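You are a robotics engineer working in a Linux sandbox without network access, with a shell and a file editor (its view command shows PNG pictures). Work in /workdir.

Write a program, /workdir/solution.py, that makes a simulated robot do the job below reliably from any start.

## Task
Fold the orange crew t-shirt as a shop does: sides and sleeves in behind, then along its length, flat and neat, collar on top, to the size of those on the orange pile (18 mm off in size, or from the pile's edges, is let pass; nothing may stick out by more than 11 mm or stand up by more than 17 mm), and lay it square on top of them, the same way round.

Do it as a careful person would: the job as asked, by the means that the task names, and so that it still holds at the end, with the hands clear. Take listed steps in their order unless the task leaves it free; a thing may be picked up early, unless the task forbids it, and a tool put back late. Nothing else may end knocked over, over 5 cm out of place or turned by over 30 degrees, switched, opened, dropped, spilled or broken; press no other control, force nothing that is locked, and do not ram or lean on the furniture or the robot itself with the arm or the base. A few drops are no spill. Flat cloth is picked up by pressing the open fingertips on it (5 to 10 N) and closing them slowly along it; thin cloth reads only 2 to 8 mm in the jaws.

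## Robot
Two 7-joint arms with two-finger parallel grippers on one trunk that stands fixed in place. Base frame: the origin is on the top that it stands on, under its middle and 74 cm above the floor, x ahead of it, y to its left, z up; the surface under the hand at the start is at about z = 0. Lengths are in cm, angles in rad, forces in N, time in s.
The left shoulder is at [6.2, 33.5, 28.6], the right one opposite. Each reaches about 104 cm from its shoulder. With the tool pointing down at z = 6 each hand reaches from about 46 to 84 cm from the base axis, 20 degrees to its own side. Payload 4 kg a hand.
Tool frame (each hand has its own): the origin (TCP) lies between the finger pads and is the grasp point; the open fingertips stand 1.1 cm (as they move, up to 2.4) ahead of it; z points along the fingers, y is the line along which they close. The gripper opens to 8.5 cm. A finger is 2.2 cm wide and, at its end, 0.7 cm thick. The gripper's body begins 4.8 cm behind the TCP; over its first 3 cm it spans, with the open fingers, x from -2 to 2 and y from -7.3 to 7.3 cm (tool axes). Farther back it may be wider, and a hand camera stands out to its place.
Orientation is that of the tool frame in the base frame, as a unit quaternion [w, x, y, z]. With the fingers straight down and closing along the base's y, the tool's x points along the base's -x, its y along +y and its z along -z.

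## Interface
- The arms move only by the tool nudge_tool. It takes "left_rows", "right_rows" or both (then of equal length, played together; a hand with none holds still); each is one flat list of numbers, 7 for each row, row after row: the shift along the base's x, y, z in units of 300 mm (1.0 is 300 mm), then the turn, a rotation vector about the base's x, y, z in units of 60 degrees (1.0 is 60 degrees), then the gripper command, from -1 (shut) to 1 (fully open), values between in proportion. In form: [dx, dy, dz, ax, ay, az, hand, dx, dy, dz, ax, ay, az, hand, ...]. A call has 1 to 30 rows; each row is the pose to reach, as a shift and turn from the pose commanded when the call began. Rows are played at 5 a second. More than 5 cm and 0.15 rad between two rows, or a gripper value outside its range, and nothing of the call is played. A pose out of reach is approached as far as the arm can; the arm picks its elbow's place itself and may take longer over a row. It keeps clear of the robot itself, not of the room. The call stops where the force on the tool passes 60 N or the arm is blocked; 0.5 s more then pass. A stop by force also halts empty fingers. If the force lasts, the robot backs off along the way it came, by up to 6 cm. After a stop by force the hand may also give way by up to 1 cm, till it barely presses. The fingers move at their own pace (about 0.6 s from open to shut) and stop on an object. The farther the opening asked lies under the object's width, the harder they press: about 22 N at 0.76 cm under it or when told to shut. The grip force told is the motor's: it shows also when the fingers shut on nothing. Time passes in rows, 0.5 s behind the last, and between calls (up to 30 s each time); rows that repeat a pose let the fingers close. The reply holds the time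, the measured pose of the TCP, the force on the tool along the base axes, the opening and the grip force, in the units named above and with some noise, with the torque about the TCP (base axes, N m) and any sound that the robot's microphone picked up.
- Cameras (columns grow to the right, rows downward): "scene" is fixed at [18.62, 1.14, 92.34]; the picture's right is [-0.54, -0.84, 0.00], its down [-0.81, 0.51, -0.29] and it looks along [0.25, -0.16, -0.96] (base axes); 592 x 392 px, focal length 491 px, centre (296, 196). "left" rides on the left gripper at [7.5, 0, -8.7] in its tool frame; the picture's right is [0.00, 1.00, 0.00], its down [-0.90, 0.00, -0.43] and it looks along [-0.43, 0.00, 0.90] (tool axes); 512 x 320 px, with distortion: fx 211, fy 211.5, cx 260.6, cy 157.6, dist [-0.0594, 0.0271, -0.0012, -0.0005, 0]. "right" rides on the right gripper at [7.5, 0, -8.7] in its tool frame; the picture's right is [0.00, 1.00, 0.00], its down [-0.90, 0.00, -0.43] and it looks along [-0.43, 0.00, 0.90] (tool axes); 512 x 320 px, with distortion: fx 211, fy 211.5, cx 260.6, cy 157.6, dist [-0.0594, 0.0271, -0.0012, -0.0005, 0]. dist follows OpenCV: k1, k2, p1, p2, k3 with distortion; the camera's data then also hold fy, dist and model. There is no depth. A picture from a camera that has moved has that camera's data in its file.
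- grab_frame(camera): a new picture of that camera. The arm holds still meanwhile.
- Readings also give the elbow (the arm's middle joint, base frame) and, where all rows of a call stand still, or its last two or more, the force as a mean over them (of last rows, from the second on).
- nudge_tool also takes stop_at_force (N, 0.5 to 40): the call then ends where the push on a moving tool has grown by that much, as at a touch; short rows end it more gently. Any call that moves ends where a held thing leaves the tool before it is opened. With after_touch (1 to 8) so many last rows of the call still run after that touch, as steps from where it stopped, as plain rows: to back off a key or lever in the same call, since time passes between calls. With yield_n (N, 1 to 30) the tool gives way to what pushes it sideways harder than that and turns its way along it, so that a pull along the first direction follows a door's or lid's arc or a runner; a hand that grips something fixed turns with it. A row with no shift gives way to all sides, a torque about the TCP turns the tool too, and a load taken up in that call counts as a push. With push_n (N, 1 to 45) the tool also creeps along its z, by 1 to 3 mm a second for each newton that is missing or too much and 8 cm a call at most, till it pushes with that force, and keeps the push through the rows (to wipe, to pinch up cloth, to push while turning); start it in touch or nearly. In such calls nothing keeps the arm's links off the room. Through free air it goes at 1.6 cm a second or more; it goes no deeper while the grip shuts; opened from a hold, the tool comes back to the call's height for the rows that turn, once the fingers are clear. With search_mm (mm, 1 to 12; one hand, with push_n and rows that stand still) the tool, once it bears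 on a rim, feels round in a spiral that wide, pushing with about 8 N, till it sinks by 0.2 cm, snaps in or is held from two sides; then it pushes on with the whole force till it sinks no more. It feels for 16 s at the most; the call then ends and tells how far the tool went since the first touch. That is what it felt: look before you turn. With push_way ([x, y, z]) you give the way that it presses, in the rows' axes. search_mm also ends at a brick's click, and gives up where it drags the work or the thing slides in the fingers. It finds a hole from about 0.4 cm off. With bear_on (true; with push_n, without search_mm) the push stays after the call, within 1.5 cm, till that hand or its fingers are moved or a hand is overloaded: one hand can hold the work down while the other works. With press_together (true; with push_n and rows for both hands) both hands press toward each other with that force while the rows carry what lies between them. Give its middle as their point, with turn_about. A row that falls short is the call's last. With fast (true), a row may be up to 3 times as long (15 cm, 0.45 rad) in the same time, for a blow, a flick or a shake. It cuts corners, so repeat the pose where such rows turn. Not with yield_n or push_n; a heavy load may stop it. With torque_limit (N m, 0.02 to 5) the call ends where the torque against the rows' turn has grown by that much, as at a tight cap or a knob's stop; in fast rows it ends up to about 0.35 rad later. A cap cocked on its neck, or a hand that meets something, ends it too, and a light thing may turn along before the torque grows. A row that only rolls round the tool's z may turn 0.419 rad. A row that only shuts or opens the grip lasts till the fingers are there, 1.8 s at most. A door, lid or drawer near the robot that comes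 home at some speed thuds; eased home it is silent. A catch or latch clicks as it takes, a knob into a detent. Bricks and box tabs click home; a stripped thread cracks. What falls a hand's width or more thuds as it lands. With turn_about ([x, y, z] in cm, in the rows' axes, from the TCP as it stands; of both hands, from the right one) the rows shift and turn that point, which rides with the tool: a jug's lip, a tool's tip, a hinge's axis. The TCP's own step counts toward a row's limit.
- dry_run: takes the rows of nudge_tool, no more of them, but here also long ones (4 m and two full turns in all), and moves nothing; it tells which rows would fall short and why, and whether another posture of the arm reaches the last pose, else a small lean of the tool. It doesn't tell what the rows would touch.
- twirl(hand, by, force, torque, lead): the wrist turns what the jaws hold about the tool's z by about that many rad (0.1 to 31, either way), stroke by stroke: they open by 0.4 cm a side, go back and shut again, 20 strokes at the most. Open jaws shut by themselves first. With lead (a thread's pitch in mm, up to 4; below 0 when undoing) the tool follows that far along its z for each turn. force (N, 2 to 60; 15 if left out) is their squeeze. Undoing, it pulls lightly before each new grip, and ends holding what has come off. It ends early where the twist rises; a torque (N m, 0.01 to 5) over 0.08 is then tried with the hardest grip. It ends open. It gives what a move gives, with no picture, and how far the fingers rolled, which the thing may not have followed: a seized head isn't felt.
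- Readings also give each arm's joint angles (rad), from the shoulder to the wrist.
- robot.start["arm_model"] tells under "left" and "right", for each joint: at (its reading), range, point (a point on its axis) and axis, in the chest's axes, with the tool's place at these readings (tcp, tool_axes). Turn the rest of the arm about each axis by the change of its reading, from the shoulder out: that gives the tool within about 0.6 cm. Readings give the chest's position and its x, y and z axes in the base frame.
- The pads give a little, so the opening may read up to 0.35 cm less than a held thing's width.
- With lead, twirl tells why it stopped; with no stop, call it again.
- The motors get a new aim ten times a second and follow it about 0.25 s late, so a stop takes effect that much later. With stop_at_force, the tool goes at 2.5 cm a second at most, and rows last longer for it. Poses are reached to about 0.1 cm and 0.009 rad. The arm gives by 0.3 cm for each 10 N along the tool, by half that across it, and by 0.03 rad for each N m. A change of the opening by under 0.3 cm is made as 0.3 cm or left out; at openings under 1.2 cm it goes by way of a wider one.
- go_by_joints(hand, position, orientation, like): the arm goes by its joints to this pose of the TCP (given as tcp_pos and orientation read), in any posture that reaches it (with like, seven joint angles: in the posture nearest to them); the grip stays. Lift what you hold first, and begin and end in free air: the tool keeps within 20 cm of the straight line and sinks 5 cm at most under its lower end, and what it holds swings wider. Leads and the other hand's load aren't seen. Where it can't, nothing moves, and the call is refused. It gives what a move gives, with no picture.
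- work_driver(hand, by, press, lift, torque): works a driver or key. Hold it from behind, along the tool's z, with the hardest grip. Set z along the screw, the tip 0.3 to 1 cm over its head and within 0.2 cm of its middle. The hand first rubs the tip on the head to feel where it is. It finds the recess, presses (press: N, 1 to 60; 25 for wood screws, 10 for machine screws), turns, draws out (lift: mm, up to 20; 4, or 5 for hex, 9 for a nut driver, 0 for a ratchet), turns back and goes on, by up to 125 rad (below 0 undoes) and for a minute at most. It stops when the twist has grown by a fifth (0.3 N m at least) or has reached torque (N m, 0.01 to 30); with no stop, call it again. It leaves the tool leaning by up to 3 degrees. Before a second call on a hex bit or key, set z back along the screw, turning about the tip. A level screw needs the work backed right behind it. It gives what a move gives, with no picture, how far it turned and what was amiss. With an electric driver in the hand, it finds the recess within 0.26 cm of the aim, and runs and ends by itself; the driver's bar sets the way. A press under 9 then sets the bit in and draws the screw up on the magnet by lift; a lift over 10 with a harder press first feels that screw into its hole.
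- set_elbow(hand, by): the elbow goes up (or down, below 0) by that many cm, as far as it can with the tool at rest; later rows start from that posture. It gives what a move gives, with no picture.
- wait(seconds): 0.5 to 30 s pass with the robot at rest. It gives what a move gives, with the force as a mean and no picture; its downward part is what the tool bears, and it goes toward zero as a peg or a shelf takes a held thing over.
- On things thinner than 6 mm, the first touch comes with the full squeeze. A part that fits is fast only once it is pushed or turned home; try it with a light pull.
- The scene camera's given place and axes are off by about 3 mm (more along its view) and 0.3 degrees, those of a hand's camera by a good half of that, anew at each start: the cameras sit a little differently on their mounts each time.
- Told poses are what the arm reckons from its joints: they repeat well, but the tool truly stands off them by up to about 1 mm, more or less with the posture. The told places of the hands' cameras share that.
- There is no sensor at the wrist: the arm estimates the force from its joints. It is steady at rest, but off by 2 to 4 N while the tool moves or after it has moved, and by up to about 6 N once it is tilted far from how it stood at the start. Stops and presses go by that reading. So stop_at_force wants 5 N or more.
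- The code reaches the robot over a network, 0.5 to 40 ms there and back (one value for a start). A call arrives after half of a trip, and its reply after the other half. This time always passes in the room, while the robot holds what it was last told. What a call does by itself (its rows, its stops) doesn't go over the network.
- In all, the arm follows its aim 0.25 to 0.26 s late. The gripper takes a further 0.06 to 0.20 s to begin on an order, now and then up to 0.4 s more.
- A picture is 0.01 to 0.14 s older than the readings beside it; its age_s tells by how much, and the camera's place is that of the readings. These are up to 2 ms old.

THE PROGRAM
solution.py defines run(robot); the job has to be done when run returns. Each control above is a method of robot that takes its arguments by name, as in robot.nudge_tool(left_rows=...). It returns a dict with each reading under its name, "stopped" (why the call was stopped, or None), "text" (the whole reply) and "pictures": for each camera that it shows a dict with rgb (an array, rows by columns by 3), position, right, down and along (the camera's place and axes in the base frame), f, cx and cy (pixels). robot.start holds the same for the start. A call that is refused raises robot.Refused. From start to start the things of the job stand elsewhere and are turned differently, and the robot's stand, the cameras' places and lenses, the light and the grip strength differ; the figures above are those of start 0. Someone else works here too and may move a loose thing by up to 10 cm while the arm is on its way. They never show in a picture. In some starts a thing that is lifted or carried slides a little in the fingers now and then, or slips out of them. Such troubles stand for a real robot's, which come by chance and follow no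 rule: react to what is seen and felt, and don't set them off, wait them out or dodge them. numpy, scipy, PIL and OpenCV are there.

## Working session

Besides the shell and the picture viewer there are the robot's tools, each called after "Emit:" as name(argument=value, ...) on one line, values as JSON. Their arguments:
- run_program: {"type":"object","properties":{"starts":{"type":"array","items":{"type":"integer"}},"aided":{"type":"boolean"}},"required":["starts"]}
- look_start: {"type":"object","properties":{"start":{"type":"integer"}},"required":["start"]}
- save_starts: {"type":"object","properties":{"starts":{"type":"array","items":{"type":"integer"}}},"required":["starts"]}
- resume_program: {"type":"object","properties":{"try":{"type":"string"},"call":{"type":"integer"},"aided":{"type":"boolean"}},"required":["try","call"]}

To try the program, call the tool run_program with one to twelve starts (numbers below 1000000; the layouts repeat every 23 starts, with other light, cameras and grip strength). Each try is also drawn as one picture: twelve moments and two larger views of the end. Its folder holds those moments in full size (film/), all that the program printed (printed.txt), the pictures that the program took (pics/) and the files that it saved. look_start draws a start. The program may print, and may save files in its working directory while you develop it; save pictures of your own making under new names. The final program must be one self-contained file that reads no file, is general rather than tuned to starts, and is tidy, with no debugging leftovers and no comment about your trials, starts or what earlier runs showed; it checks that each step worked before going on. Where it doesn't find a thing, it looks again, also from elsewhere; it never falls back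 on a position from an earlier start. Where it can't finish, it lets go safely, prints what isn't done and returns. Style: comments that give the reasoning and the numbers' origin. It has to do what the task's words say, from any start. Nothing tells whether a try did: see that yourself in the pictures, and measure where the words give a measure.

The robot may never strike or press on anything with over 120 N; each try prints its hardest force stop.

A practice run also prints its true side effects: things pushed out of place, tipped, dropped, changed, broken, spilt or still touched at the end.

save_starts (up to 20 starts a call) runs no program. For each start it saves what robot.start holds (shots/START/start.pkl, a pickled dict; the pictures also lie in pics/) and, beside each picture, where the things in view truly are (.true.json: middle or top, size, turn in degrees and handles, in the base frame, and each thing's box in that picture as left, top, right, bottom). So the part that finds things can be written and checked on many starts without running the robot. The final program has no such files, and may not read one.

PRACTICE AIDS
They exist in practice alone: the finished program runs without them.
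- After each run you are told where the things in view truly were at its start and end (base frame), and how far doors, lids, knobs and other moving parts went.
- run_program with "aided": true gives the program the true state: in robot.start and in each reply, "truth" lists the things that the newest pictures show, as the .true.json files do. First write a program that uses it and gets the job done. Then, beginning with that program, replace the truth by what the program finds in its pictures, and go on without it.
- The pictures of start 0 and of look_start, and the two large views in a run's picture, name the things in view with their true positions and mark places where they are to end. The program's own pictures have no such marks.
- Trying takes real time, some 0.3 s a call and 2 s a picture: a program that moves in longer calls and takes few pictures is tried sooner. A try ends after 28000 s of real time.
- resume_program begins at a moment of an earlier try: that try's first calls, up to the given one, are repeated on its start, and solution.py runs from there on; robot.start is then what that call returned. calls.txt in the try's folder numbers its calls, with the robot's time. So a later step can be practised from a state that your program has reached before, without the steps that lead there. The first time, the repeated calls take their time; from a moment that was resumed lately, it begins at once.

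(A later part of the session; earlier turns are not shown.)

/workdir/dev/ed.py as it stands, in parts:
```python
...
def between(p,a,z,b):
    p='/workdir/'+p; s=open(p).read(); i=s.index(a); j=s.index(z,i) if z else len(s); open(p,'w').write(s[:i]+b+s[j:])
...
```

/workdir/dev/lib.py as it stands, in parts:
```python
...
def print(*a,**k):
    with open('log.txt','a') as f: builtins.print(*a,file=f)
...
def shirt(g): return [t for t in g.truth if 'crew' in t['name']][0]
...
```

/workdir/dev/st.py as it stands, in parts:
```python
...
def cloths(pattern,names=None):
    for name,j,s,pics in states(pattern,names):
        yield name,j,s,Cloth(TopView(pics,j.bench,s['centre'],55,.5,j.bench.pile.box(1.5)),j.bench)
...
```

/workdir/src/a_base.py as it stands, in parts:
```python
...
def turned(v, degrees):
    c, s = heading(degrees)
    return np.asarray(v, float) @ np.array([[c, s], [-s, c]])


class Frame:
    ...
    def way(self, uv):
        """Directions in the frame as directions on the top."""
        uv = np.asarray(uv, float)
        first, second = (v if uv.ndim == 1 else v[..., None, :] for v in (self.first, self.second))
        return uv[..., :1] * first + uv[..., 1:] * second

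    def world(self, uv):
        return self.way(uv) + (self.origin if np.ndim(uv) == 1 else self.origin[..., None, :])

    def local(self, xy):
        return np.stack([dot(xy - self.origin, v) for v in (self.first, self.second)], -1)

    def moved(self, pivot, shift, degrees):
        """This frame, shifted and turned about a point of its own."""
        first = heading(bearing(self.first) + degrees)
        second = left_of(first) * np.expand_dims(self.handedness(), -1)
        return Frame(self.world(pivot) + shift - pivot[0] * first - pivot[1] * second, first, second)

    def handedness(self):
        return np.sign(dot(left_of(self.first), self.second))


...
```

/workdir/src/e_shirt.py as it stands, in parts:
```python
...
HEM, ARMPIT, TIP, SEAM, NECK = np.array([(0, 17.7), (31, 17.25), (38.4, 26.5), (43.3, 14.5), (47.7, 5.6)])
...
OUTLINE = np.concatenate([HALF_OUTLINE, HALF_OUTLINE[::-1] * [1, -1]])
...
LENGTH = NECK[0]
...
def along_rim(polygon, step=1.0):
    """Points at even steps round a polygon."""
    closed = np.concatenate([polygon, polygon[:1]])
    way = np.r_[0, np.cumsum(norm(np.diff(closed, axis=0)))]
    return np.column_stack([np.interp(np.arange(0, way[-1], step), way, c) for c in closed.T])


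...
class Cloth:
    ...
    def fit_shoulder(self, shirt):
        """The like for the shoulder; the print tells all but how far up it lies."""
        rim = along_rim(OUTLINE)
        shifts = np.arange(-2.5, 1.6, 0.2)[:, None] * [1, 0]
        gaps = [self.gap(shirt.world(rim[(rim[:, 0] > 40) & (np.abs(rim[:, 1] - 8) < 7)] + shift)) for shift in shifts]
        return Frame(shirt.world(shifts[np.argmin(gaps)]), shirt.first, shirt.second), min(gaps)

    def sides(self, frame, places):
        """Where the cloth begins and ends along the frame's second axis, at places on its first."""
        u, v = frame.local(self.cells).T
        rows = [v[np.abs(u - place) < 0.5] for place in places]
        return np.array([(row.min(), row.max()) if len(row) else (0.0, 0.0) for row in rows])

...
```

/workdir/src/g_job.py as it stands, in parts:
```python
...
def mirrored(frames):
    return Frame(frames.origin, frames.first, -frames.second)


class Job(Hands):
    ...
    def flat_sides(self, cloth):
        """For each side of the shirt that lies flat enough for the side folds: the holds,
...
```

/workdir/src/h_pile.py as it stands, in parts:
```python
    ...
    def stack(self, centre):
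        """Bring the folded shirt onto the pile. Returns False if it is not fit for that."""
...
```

```bash
cd /workdir; cat dev/dbg.py dev/dbg2.py dev/lg.sh dev/setup.py; cat dev/t42.py
```

```text
# development helpers, appended to the program's parts
import os, time, pickle, traceback
def log(*a):
    with open('log.txt','a') as f: print(*a,file=f)
def start_no():
    import re
    return int(re.findall(r'start(\d+)',os.getcwd())[-1])
class Spy:
    def __init__(s,robot):
        s.robot=robot; s.start=robot.start; s.Refused=robot.Refused; s.n=0; s.pics=[]; s.tag=''; s.truth={}; s.last=robot.start; s.t0=time.time()
        s.note(robot.start)
        if 'arm_model' not in s.start:
            log('resumed; keys',list(s.start))
            s.start={**pickle.load(open(f'/workdir/shots/{start_no()%23}/start.pkl','rb')),**s.start}
    def note(s,r):
        for t in r.get('truth',[]) or []:
            if 'crew' in t['name']: s.truth['shirt']=t
            elif 'folded' in t['name'] and t['centre'][2]>2: s.truth['pile']=t
    def __getattr__(s,name):
        f=getattr(s.robot,name)
        def call(**k):
            t=time.time(); s.n+=1
            try: r=f(**k)
            except Exception as e:
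                log(f'#{s.n} {name} REFUSED {e}'); raise
            s.note(r)
            if name=='grab_frame':
                s.pics.append((f'#{s.n} {s.tag}',k['camera'],dict(r['pictures'][k['camera']],joints={h:s.last[h+'_joint angles'] for h in HANDS},truth=dict(s.truth))))
                t=s.truth.get('shirt',{})
                log(f'#{s.n} pic[{len(s.pics)-1}] {k["camera"]} {s.tag}',*[t.get(x) for x in('own_corners','neck','lies_open','top_z')])
            elif 'time' in r:
                s.last=r
                hs=[h for h in HANDS if h+'_rows' in k or k.get('hand')==h] or HANDS
                log(f'#{s.n} {name[:5]} {s.tag} t={r["time"]} real={time.time()-t:.0f}',*[f"{h[0]}:{np.round(r[h+'_tcp_pos'],1).tolist()} F{r[h+'_wrist_force']} o{r[h+'_opening']}" for h in hs],(r['stopped'] or '')[:110])
            return r
        return call
    def save(s):
        pickle.dump(s.pics,open('pics.pkl','wb')); log('END real',round(time.time()-s.t0),'sim',s.last['time'])
_shown=[0]
def show(grid,rgb,name,marks=(),lines=(),box=None):
    im=np.ascontiguousarray(rgb[::-1,::-1].astype('u1')); k=2 if grid.cell>=.2 and im.shape[0]<400 else 1
    im=cv2.resize(im,None,fx=k,fy=k,interpolation=cv2.INTER_CUBIC)
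    def px(p):
        i=(np.asarray(p)[:2]-grid.low)/grid.cell
        return int((grid.shape[1]-.5-i[1])*k),int((grid.shape[0]-.5-i[0])*k)
    for j,l in enumerate(lines): cv2.polylines(im,[np.array([px(p) for p in l])],True,[(0,255,0),(0,255,255),(255,0,255)][j%3],1)
    for j,p in enumerate(marks):
        cv2.circle(im,px(p),3,(0,0,255),-1); cv2.putText(im,str(j),px(p),0,.45,(255,255,255),1)
    _shown[0]+=1
    cv2.imwrite(f'top_{_shown[0]:02d}_{name}.png',im[:,:,::-1])
def variant():
    import fcntl
    with open('/workdir/dev/queue.txt','r+') as f:
        fcntl.flock(f,fcntl.LOCK_EX); L=f.read().split(); f.seek(0); f.truncate(); f.write(' '.join(L[1:]))
    log('variant',L[:1]); return L[0] if L else 'a'
def plan_pic(self,plan,name,poly=None):
    b=self.bench; k=2; g=b.grid; im=np.stack([(b.depth(g.xy)>0)*(90+90*(b.clearance>0))]*3,-1).astype('u1'); im=np.ascontiguousarray(cv2.resize(im,None,fx=k,fy=k)[::-1,::-1])
    px=lambda p:(int((g.shape[1]-.5-(p[1]-g.low[1]))*k),int((g.shape[0]-.5-(p[0]-g.low[0]))*k))
    cv2.fillPoly(im,[np.array([px(p) for p in b.pile.corners()])],(60,120,200))
    if poly is not None: cv2.polylines(im,[np.array([px(p) for p in poly])],True,(0,0,0),1)
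    for h,P in plan.poses.items():
        c=(255,0,0) if h=='left' else (0,0,255); cv2.polylines(im,[np.array([px(p) for p,r in P])],False,c,1); cv2.circle(im,px(P[0][0]),4,c,1); cv2.circle(im,px(max(P,key=lambda t:t[0][2])[0]),3,c,-1)
    _shown[0]+=1; cv2.imwrite(f'plan_{_shown[0]:02d}_{name}.png',im[40:-40,30:-30])
def _note(self,*a):
    if isinstance(a[-1],Plan): plan_pic(self,a[-1],a[0],getattr(self,'poly',None)); a=a[:-1]
    log('NOTE',*[np.round(x,1).tolist() if isinstance(x,(np.ndarray,float)) and np.size(x)>1 else (round(float(x),2) if isinstance(x,float) else x) for x in a],'cpu',round(time.process_time()))
_states=[]
def mosaic(view):
    P=view.grid.points(view.z); rgb=np.zeros((*view.grid.shape,3)); ws=np.zeros(view.grid.shape)+1e-30
    for p in view.pictures:
        seen,c=p.sample(P,p.rgb); w=seen*(unit(p.eye-P)[...,2]/norm(p.eye-P)*50)**12; rgb+=c*w[...,None]; ws+=w
    return rgb/ws[...,None]
def _show(self,cloth,name,lines=(),marks=None):
    v=cloth.view; t=self.rig.robot.truth.get('shirt'); b=self.bench
    c=np.clip(((cloth.centre-v.grid.low)/v.grid.cell).astype(int),0,None); n=int((40 if cloth.area>620 or 'lane' in name else 22)/v.grid.cell); lo=np.maximum(c-n,0); rgb=mosaic(v)[lo[0]:c[0]+n,lo[1]:c[1]+n]
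    g=Grid(v.grid.low+lo*v.grid.cell,v.grid.low+(lo+rgb.shape[:2])*v.grid.cell-1e-6,v.grid.cell)
    k=v.grid.read(np.arange(v.known.size).reshape(v.known.shape).astype('f4'),cloth.rim[cloth.true_edge],0).astype(int)
    full=mosaic(v); full.reshape(-1,3)[k]=(0,255,0); rgb=full[lo[0]:c[0]+n,lo[1]:c[1]+n]
    show(g,rgb,name,(t['own_corners']+[t['neck']] if t else []) if marks is None else marks,[None][:0]+list(lines))
    log('SEE',name,'area',round(cloth.area),'print',round(cloth.print_area),'unseen',cloth.unseen,'centre',np.round(cloth.centre,1))
    spy=self.rig.robot; ids=[[i for i,(_,_,d) in enumerate(spy.pics) if d['rgb'] is p.rgb] for p in v.pictures]
    _states.append(dict(name=name,pics=[i[0] for i in ids if i],centre=(v.grid.xy[0,0]+v.grid.xy[-1,-1])/2,pile=b.pile.__dict__,normal=b.normal,offset=b.offset,clearance=b.clearance,walls=self.rig.walls,colours=dict(b.colours),truth=t,call=spy.n))
    pickle.dump(_states,open('states.pkl','wb')); pickle.dump(spy.pics,open('pics.pkl','wb'))
Job.note=_note; Job.show=_show
def why(g,ways):
    out=[];T={}
    for h,W in ways.items():
        arm=g.arms[h]; best=None
        for price,poses,note in W:
            for sw in SWIVELS:
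                q=arm.postures(poses[0][0][None],poses[0][1][None],np.array([sw])); row=[]
                for k,(p,r) in enumerate(poses):
                    p0,r0=poses[max(k-1,0)]; w=(0,'')
                    for f in(.25,.5,.75,1):
                        goal=p0+(p-p0)*f; q=arm.follow(q,goal[None],(Rotation.from_rotvec(turn_between(r0,r)*f).as_matrix()@r0)[None],3); s=arm.spheres(q)
                        m=np.minimum(q-arm.low,arm.high-q)[0]; wl=g.walls; g.walls=[]; a=g.strain(h,q,s)[0]; g.walls=wl; b=g.strain(h,q,s)[0]-a; j=(short(m,.2)/.15).max()**2
                        c={'j%d'%m.argmin():j,'wall':b,'near':a-j,'miss':3*short(.3,norm(arm.forward(q)[0][0]-goal))}; kk=max(c,key=c.get); w=max(w,(sum(c.values()),kk))
                    row.append(w)
                if best is None or max(row)[0]<max(best)[0]: best=row; P=poses
        out.append(h+' '+' '.join(f'{k}:{v:.1f}{n}@{np.round(P[k][0]).tolist()}' for k,(v,n) in enumerate(best) if v>.7) if best else h+' noway')
    return ' | '.join(out)
_choose=Rig.choose
def _ch(self,prices,build,*a,**k):
    try: return _choose(self,prices,build,*a,**k)
    except Trouble:
        for i in np.argsort(prices)[[0,3,12,40] if len(prices)>40 else [0]]: log('WHY',round(float(prices[i]),2),why(self,build(i)))
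        raise
if os.environ.get('WHY'): Rig.choose=_ch

def _top(self,view,name,lines=()):
    t=self.rig.robot.truth; sh=t.get('shirt'); show(view.grid,mosaic(view),name,sh['own_corners']+[sh['neck']] if sh else [],lines)
    if sh and 'pile' in t:
        P=facing(t['pile']['centre'][:2],t['pile']['yaw']-90)
        log('TRUTH c',P.local(np.array(sh['centre'][:2])).round(1),'top',sh['top_z'],'corners',P.local(np.array(sh['corners'])[:,:2]).round(1).tolist(),'own',P.local(np.array(sh['own_corners']+[sh['neck']])[:,:2]).round(1).tolist(),'pile moved',self.bench.pile.local(P.origin).round(1))
Job.show_top=_top
#!/bin/bash
# lg.sh run [pattern]
for d in /workdir/runs/$1*; do s=${d##*start}; echo "== ${d##*/} L$((s%23))"; grep -E "${2:-NOTE|SEE|LEN|SIDE|FIT|WID|STAY|Trouble|Error|WHY|^no|END}" $d/log.txt | sed 's/ cpu [0-9]*//' | cut -c1-${W:-170}; done
def resumed(robot):
    import sys; sys.path.insert(0,'/workdir/dev'); from sim import LAY
    j=Job(robot); g,b=j.rig,j.bench; a,d,end,px,py,pa,hx,hy=LAY[start_no()%23]; b.normal=heading(a); b.along=left_of(b.normal); b.offset=d
    g.walls=[(-b.normal,80-d),(b.along,end),(-b.along,70)]; taken=np.zeros(b.grid.shape,bool)
    for n,o in g.walls: taken|=b.grid.xy@n>o
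    for f in (*b.columns,(0,0)): taken|=norm(b.grid.xy-f)<6
    b.clearance=b.grid.depth(~taken); b.pile=Slab((px,py),heading(pa),(24.1,21.5),4.1); b.learn=lambda p:None
    g.grip={h:g.opening(h) if g.opening(h)>1 else 0. for h in HANDS}
    return j
def corners(j): return np.array(j.rig.robot.truth['shirt']['own_corners'])[:,:2]
from st import *
ims=[]; prev=None
for name,j,s,c in cloths(sys.argv[1]):
    if s['name']=='strip' and prev and prev[2]['name']!='strip':
        n,jj,ss,cc=prev; t=ss['truth']; lines=[]; marks=[]
        if cc.shirt:
            for holds,hd,gap in jj.flat_sides(cc): marks+=[h.spots(0)[0] for h in holds]
            lines=[cc.shirt.world(np.r_[OUTLINE,OUTLINE[:1]])]
            print(n,'neck',cc.shirt.local(np.array(t['neck'][:2])).round(1))
        ims.append(tile(cc,n,lines,marks,half=31,W=380))
    prev=name,j,s,c
sheet(ims,5)
```

```bash
cd /workdir/dev; export OMP_NUM_THREADS=1; cat st.py; timeout 500 python3 t42.py '088*' 2>&1 | tail -30
```

```text
# load recorded states as Cloth objects
import sys,glob,pickle,os,re,numpy as np,cv2
sys.path.insert(0,'/workdir/dev')
import builtins
ns={}; exec(compile(''.join(open(f).read() for f in sorted(glob.glob('/workdir/src/[a-y]_*.py')))+open('/workdir/dev/dbg.py').read()+open('/workdir/dev/dbg2.py').read(),'src','exec'),ns)
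globals().update({k:v for k,v in ns.items() if k[0]!='_'})
class Fake:
    def __init__(s,n): s.start=pickle.load(open(f'/workdir/shots/{n%23}/start.pkl','rb'))
def states(pattern,names=None):
    for d in sorted(x for p in pattern.split(',') for x in glob.glob('/workdir/runs/'+p)):
        if not os.path.exists(d+'/states.pkl'): continue
        S=pickle.load(open(d+'/states.pkl','rb')); P=pickle.load(open(d+'/pics.pkl','rb')); n=int(d.split('start')[-1])
        for k,s in enumerate(S):
            if names and not any(s['name'].startswith(x) for x in names): continue
            j=Job(Fake(n)); b=j.bench; p=s['pile']; b.pile=Slab(p['centre'],p['along'],p['size'],p['top']); b.normal=s['normal']; b.along=left_of(b.normal); b.offset=s['offset']; b.clearance=s['clearance']; j.rig.walls=s['walls']; b.colours=s['colours']
            pics=[Picture(P[i][2],P[i][1],{h:j.rig.arms[h].spheres(np.array([P[i][2]['joints'][h]]))[0] for h in HANDS}) for i in s['pics']]
            yield f"{d.split('/')[-1][:3]}s{n}.{k}{s['name']}",j,s,pics
def cloths(pattern,names=None):
    for name,j,s,pics in states(pattern,names):
        yield name,j,s,Cloth(TopView(pics,j.bench,s['centre'],55,.5,j.bench.pile.box(1.5)),j.bench)
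def tile(c,name,lines=(),marks=(),W=330,half=38,view=None,centre=None):
    v=view or c.view; g=v.grid; centre=c.centre if centre is None else centre; rgb=np.pad(mosaic(v),((200,200),(200,200),(0,0))); i=((centre-g.low)/g.cell).astype(int)+200; n=int(half/g.cell)
    im=cv2.resize(rgb[i[0]-n:i[0]+n,i[1]-n:i[1]+n][::-1,::-1,::-1].astype('u1'),(W,W),interpolation=cv2.INTER_AREA if W<2*n else cv2.INTER_CUBIC); c0=g.low+(i-200-.5)*g.cell
    px=lambda p:(int(round(W/2-(p[1]-c0[1])*W/2/half)),int(round(W/2-(p[0]-c0[0])*W/2/half)))
    for k,l in enumerate(lines): cv2.polylines(im,[np.array([px(p) for p in l])],False,[(0,255,0),(255,255,0),(255,0,255)][k%3],1)
    for k,p in enumerate(marks): cv2.circle(im,px(p),3,(255,0,0),-1); cv2.putText(im,str(k),px(p),0,.45,(255,255,255),1)
    for r,t in enumerate(name.split('\n')): cv2.putText(im,t,(3,13+15*r),0,.45,(0,0,0),3); cv2.putText(im,t,(3,13+15*r),0,.45,(0,255,255),1)
    return im
def sheet(ims,c=6):
    while len(ims)%c: ims.append(ims[0]*0)
    cv2.imwrite('/workdir/dev/v.png',np.vstack([np.hstack(ims[i:i+c]) for i in range(0,len(ims),c)]))
088s552.4side neck [47.1 -2.4]
088s552.14side neck [48.8  0.6]
088s556.9side neck [47.7  3.2]
088s557.4side neck [46.6  1.2]
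088s559.8side neck [47.1 -0.4]
088s563.6side neck [44.8 -1.1]
088s564.4side neck [46.6  0.1]
088s564.6reopen neck [46.5  0.3]
088s564.16side neck [48.3 -0.4]
088s568.4side neck [46.4  0.4]
088s570.8side neck [47.5 -2.1]
088s574.5side neck [48.  -1.1]
088s574.7reopen neck [47.3 -0.6]
```

View /workdir/dev/v.png

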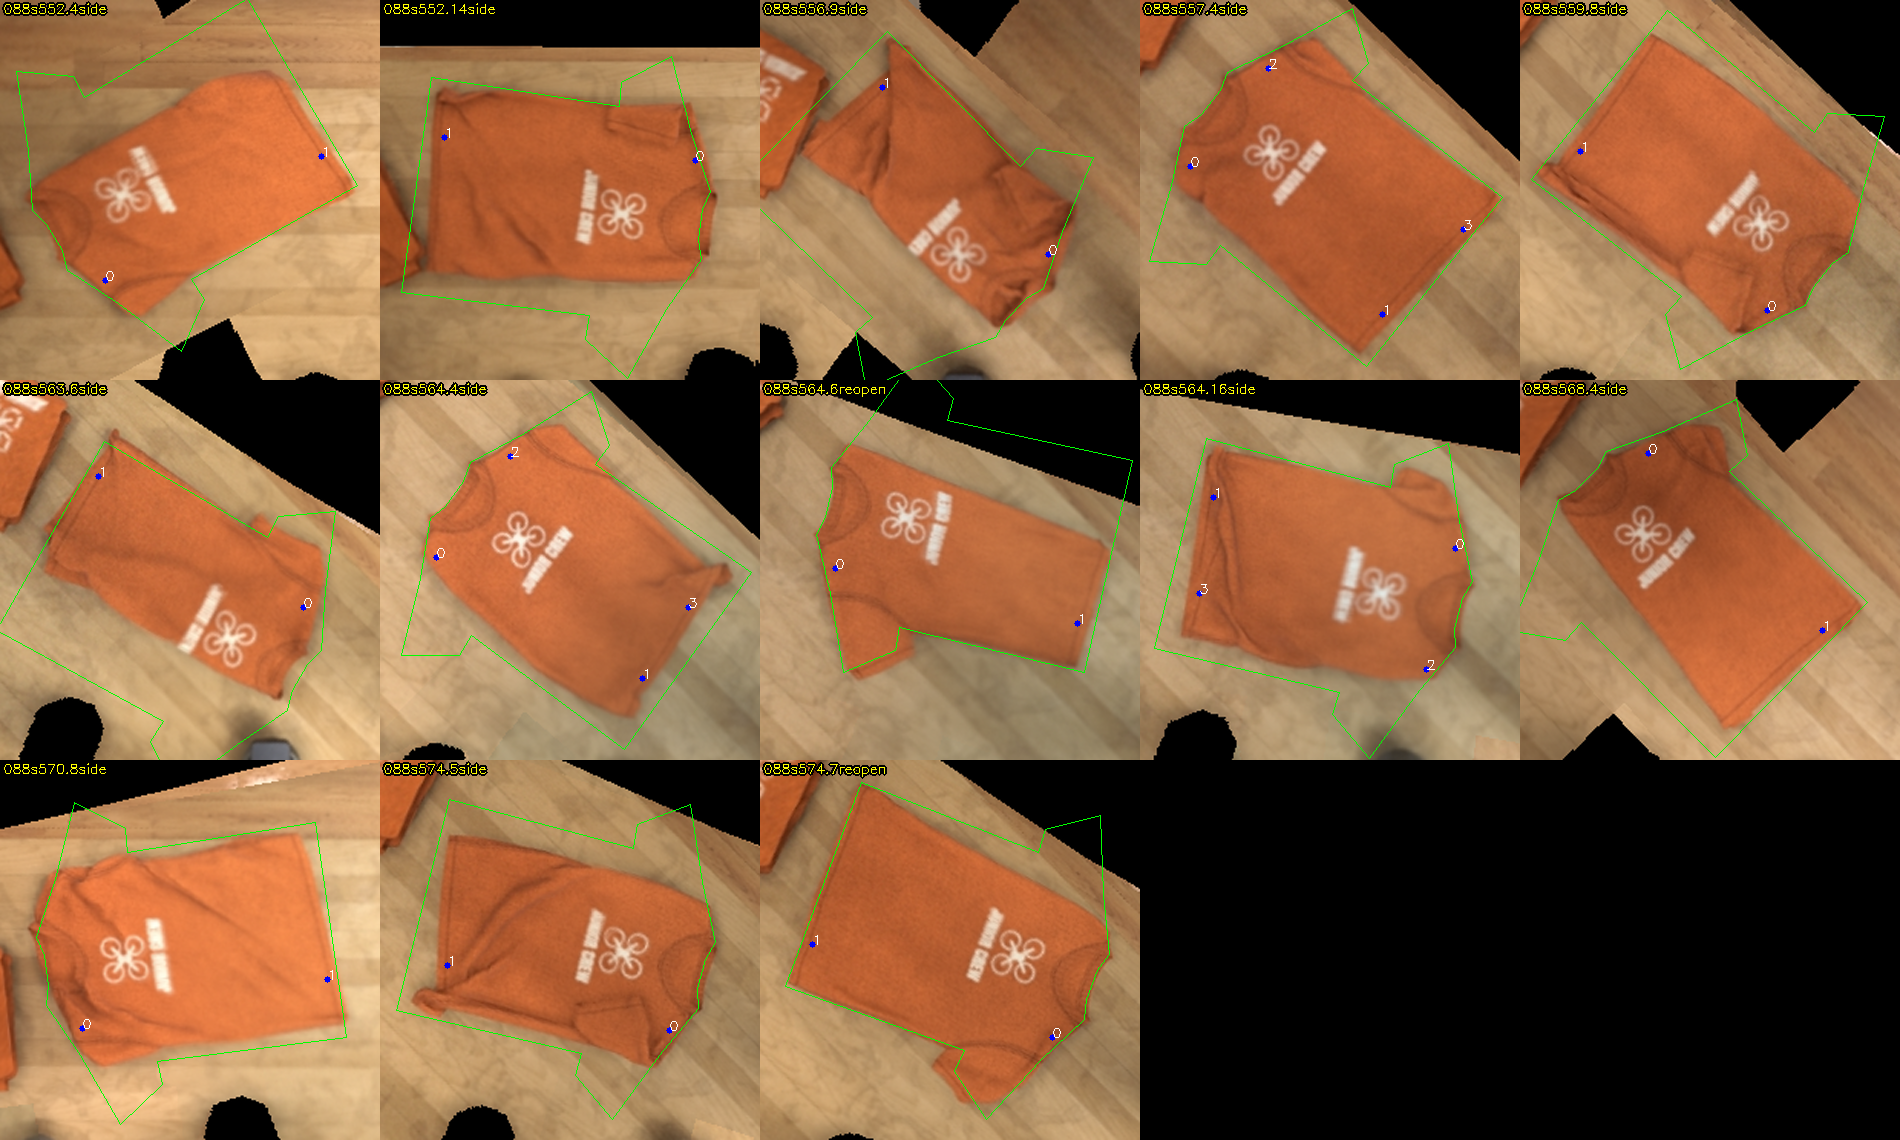

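```bash
cd /workdir/dev; export OMP_NUM_THREADS=1; cat > t43.py <<'X'
from st import *
rows=[]
def fit(c,shirt,lo,pen):
    rim=along_rim(OUTLINE,.5); rim=rim[(rim[:,0]>40)&(rim[:,1]>lo)&(rim[:,1]<14)]
    ch=np.array(list(itertools.product(np.arange(-3,1.6,.2),np.arange(-3,3.1,.25),(-12,-8,-4,0,4,8,12))))
    piv=np.array([LENGTH,0.])
    uv=np.stack([turned(rim-piv,a)+piv+(u,v) for u,v,a in ch])
    g=c.gap(shirt.world(uv)); s=g+pen*((ch[:,1]/3)**2+(ch[:,2]/12)**2); i=s.argmin()
    return ch[i],g[i]
for name,j,s,c in cloths(sys.argv[1],['side','reopen']):
    if not c.shirt: continue
    t=s['truth']
    for holds,hd,gap in j.flat_sides(c):
        sh=c.shirt if hd==c.shirt.handedness() else mirrored(c.shirt)
        n=sh.local(np.array(t['neck'][:2])); f,g0=c.fit_shoulder(sh)
        o=[fit(c,sh,lo,.08) for lo in (1,-3,-5.6)]
        print(name,'neck',n.round(1),'old',round(g0,2),sh.local(f.origin).round(1),*[f'| {a.round(1)} {b:.2f}' for a,b in o],flush=True)
        rows.append((n[1],*[n[1]-a[1] for a,b in o]))
r=np.array(rows); print(len(r),np.sqrt((r**2).mean(0)),np.median(abs(r),0))
X
timeout 570 python3 t43.py '08[4-8]*' 2>&1 | tail -70
```

```text
088s552.4side neck [47.1 -2.4] old 0.41 [-0.1  0. ] | [ 0.4 -2.   0. ] 0.16 | [ 0.2 -2.   0. ] 0.15 | [ 0.2 -2.   0. ] 0.15
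088s552.14side neck [48.8  0.6] old 0.27 [1.3 0. ] | [ 1.2 -1.8 -4. ] 0.16 | [ 1.4 -0.5  0. ] 0.30 | [ 1.4 -0.2  0. ] 0.32
088s556.9side neck [47.7  3.2] old 0.13 [1.1 0. ] | [1.2 0.  0. ] 0.15 | [1.2 0.  0. ] 0.15 | [1.  0.5 0. ] 0.31
088s557.4side neck [46.6  1.2] old 0.24 [-0.3  0. ] | [-0.2  0.5  0. ] 0.15 | [-0.2  0.5  0. ] 0.13 | [-0.2  0.5  0. ] 0.14
088s557.4side neck [46.6 -1.2] old 0.26 [-0.3 -0. ] | [-0.2 -1.   0. ] 0.13 | [-0.2 -0.8  0. ] 0.12 | [-0.2 -1.   0. ] 0.11
088s559.7side neck [47.5  0.2] old 0.19 [-0.1 -0. ] | [ 0.2 -0.8  0. ] 0.11 | [ 0.2 -0.8  0. ] 0.11 | [ 0.2 -0.8  0. ] 0.12
088s559.8side neck [47.1  0.4] old 0.11 [0.1 0. ] | [0.  0.2 0. ] 0.08 | [0.  0.2 0. ] 0.09 | [0. 0. 0.] 0.10
088s563.6side neck [44.8 -1.1] old 0.42 [-1.5 -0. ] | [-2.4 -1.2 -8. ] 0.12 | [-2.  -0.5 -4. ] 0.23 | [-2.  0. -4.] 0.28
088s564.4side neck [46.6  0.1] old 0.52 [-0.1 -0. ] | [-0.4 -0.8 -4. ] 0.29 | [-0.4 -0.8 -4. ] 0.27 | [-0.2 -0.2  0. ] 0.26
088s564.4side neck [46.6 -0.1] old 0.13 [-0.3 -0. ] | [-0.4 -0.2  0. ] 0.12 | [-0.4 -0.2  0. ] 0.12 | [-0.2 -0.2  0. ] 0.15
088s564.6reopen neck [46.5  0.3] old 0.2 [0.1 0. ] | [-0.6  0.  -4. ] 0.09 | [-0.4 -0.2 -4. ] 0.11 | [-0.4  0.  -4. ] 0.17
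088s564.16side neck [48.3 -0.4] old 0.22 [0.5 0. ] | [ 0.2 -1.5 -4. ] 0.14 | [ 0.6 -0.5  0. ] 0.19 | [ 0.6 -0.5  0. ] 0.22
088s564.16side neck [48.3  0.4] old 0.53 [0.7 0. ] | [ 0.8 -0.5  0. ] 0.19 | [ 0.8 -0.5  0. ] 0.17 | [ 0.8 -0.5  0. ] 0.19
088s568.4side neck [46.4 -0.4] old 0.22 [-0.7  0. ] | [-0.6 -0.8  0. ] 0.12 | [-0.6 -0.8  0. ] 0.17 | [-0.2  0.   4. ] 0.19
088s570.8side neck [47.5 -2.1] old 0.38 [-0.9  0. ] | [-1.4 -1.  -4. ] 0.39 | [-0.4  2.8  8. ] 0.44 | [ 0.6 -2.   4. ] 0.47
088s570.15side neck [47.4  0.8] old 0.16 [ 0.5 -0. ] | [ 0.6 -0.2  0. ] 0.13 | [ 0.8 -0.5  0. ] 0.14 | [ 0.8 -0.2  0. ] 0.18
088s574.5side neck [48.   1.1] old 0.2 [ 0.7 -0. ] | [ 0.8 -0.5  0. ] 0.16 | [ 1.  -0.5  0. ] 0.20 | [ 1.  -0.5  0. ] 0.24
088s574.7reopen neck [47.3  0.6] old 0.11 [ 0.5 -0. ] | [ 0.4 -0.2  0. ] 0.12 | [0.4 0.  0. ] 0.11 | [0.4 0.  0. ] 0.11
18 [1.24085709 1.19920239 1.55675409 0.94605553] [0.6052144  0.8626185  0.63561172 0.52868771]
```

```bash
cd /workdir; export OMP_NUM_THREADS=1; cp -r src old/src_091; python3 - <<'X'
import sys; sys.path.insert(0,'dev'); from ed import *
H='src/h_pile.py'
between(E,'    def fit_shoulder(self, shirt):','    def sides(self','''    def fit_shoulder(self, shirt):
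        """The like for the shoulder and the collar, which lie within 3 cm of where the print says."""
        rim = along_rim(OUTLINE, 0.5)
        rim = rim[(rim[:, 0] > 40) & (rim[:, 1] > -NECK[1]) & (rim[:, 1] < SEAM[1])]
        u, v, turn = (a.ravel() for a in np.meshgrid(np.arange(-3, 1.7, 0.2), np.arange(-3, 3.1, 0.25), np.arange(-12, 13, 4)))
        frames = shirt.moved((LENGTH, 0), shirt.way(np.c_[u, v]), turn)
        gaps = self.gap(frames.world(rim))
        best = (gaps + 0.08 * ((v / 3) ** 2 + (turn / 12) ** 2)).argmin()
        return frames[best], 1.5 * gaps[best]       # a small gap here already puts the collar off the middle

''')
X
sed -n 1,140p src/a_base.py
```

```text
import contextlib
import itertools

import cv2
import numpy as np
from scipy import interpolate, ndimage, optimize
from scipy.spatial.transform import Rotation

HANDS = ("left", "right")
OTHER = {"left": "right", "right": "left"}
UP = np.array([0.0, 0.0, 1.0])
OPEN = 8.5                      # the gripper's full opening


class Trouble(Exception):
    """A step did not work; the shirt is looked at anew."""


class Lost(Exception):
    """The job cannot be finished."""


# ------------------------------------------------------------------ geometry

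def unit(v):
    v = np.asarray(v, float)
    return v / np.maximum(np.linalg.norm(v, axis=-1, keepdims=True), 1e-9)


def norm(v):
    return np.linalg.norm(v, axis=-1)


def dot(a, b):
    return (a * b).sum(-1)


def at(xy, z=0.0):
    """The point over xy at the height z."""
    return np.array([xy[0], xy[1], z], float)


def heading(degrees):
    return np.stack([np.cos(np.radians(degrees)), np.sin(np.radians(degrees))], -1)


def bearing(v):
    return np.degrees(np.arctan2(v[..., 1], v[..., 0]))


def left_of(v):
    return np.stack([-v[..., 1], v[..., 0]], -1)


def wrap(degrees):
    return (degrees + 180.0) % 360.0 - 180.0


def short(value, wanted):
    """By how much a value falls short of the one wanted."""
    return np.maximum(wanted - value, 0.0)


def turned(v, degrees):
    c, s = heading(degrees)
    return np.asarray(v, float) @ np.array([[c, s], [-s, c]])


class Frame:
    """An origin on the top and two directions; as arrays, many frames at once."""

    def __init__(self, origin, first, second):
        self.origin, self.first, self.second = (np.array(v, float) for v in (origin, first, second))

    def __getitem__(self, i):
        return Frame(self.origin[i], self.first[i], self.second[i])

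    def way(self, uv):
        """Directions in the frame as directions on the top."""
        uv = np.asarray(uv, float)
        first, second = (v if uv.ndim == 1 else v[..., None, :] for v in (self.first, self.second))
        return uv[..., :1] * first + uv[..., 1:] * second

    def world(self, uv):
        return self.way(uv) + (self.origin if np.ndim(uv) == 1 else self.origin[..., None, :])

    def local(self, xy):
        return np.stack([dot(xy - self.origin, v) for v in (self.first, self.second)], -1)

    def moved(self, pivot, shift, degrees):
        """This frame, shifted and turned about a point of its own."""
        first = heading(bearing(self.first) + degrees)
        second = left_of(first) * np.expand_dims(self.handedness(), -1)
        return Frame(self.world(pivot) + shift - pivot[0] * first - pivot[1] * second, first, second)

    def handedness(self):
        return np.sign(dot(left_of(self.first), self.second))


def facing(xy, degrees):
    return Frame(xy, heading(degrees), heading(degrees + 90))


def spin(axis, degrees):
    return Rotation.from_rotvec(unit(axis) * np.radians(degrees)).as_matrix()


def turns(axis, angles):
    """Rotation matrices about one unit axis, for an array of angles in rad."""
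    k = np.cross(np.eye(3), axis)
    a = np.asarray(angles, float)[..., None, None]
    return np.eye(3) + np.sin(a) * k + (1 - np.cos(a)) * (k @ k)


def turn_between(r0, r1):
    return Rotation.from_matrix(r1 @ np.swapaxes(r0, -1, -2)).as_rotvec()


def tool_down(closing, lean=(0.0, 0.0)):
    """The tool pointing down and closing along a level direction, then leaned:
    the fingers point toward `lean`, by as many degrees as that vector is long."""
    y = at(unit(closing))
    r = np.column_stack([np.cross(y, -UP), y, -UP])
    return spin(np.cross(at(lean), UP), norm(lean)) @ r if norm(lean) > 1e-6 else r


def fingertip(opening):
    """How far the fingertips stand ahead of the TCP. They swing on 5.7 cm links;
    the arc is fitted to the given 1.1 cm (open) and 2.4 cm (shut)."""
    return 1.1 + 5.715 * (np.sqrt(1 - (opening / 11.43 - 0.103) ** 2) - 0.767)


def tips_at(point, r, opening):
    """The TCP that sets the fingertips (2.2 cm wide, 0.7 thick) down round a point."""
    return point - r[:, 2] * fingertip(opening) + UP * (np.abs(r[2, :2]) @ (1.1, opening / 2 + 0.35))


# ---------------------------------------------------------------- kinematics

UPPER_ARM, FOREARM, WRIST_TO_TCP = 42.1, 31.45, 30.95      # from the arm model
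```

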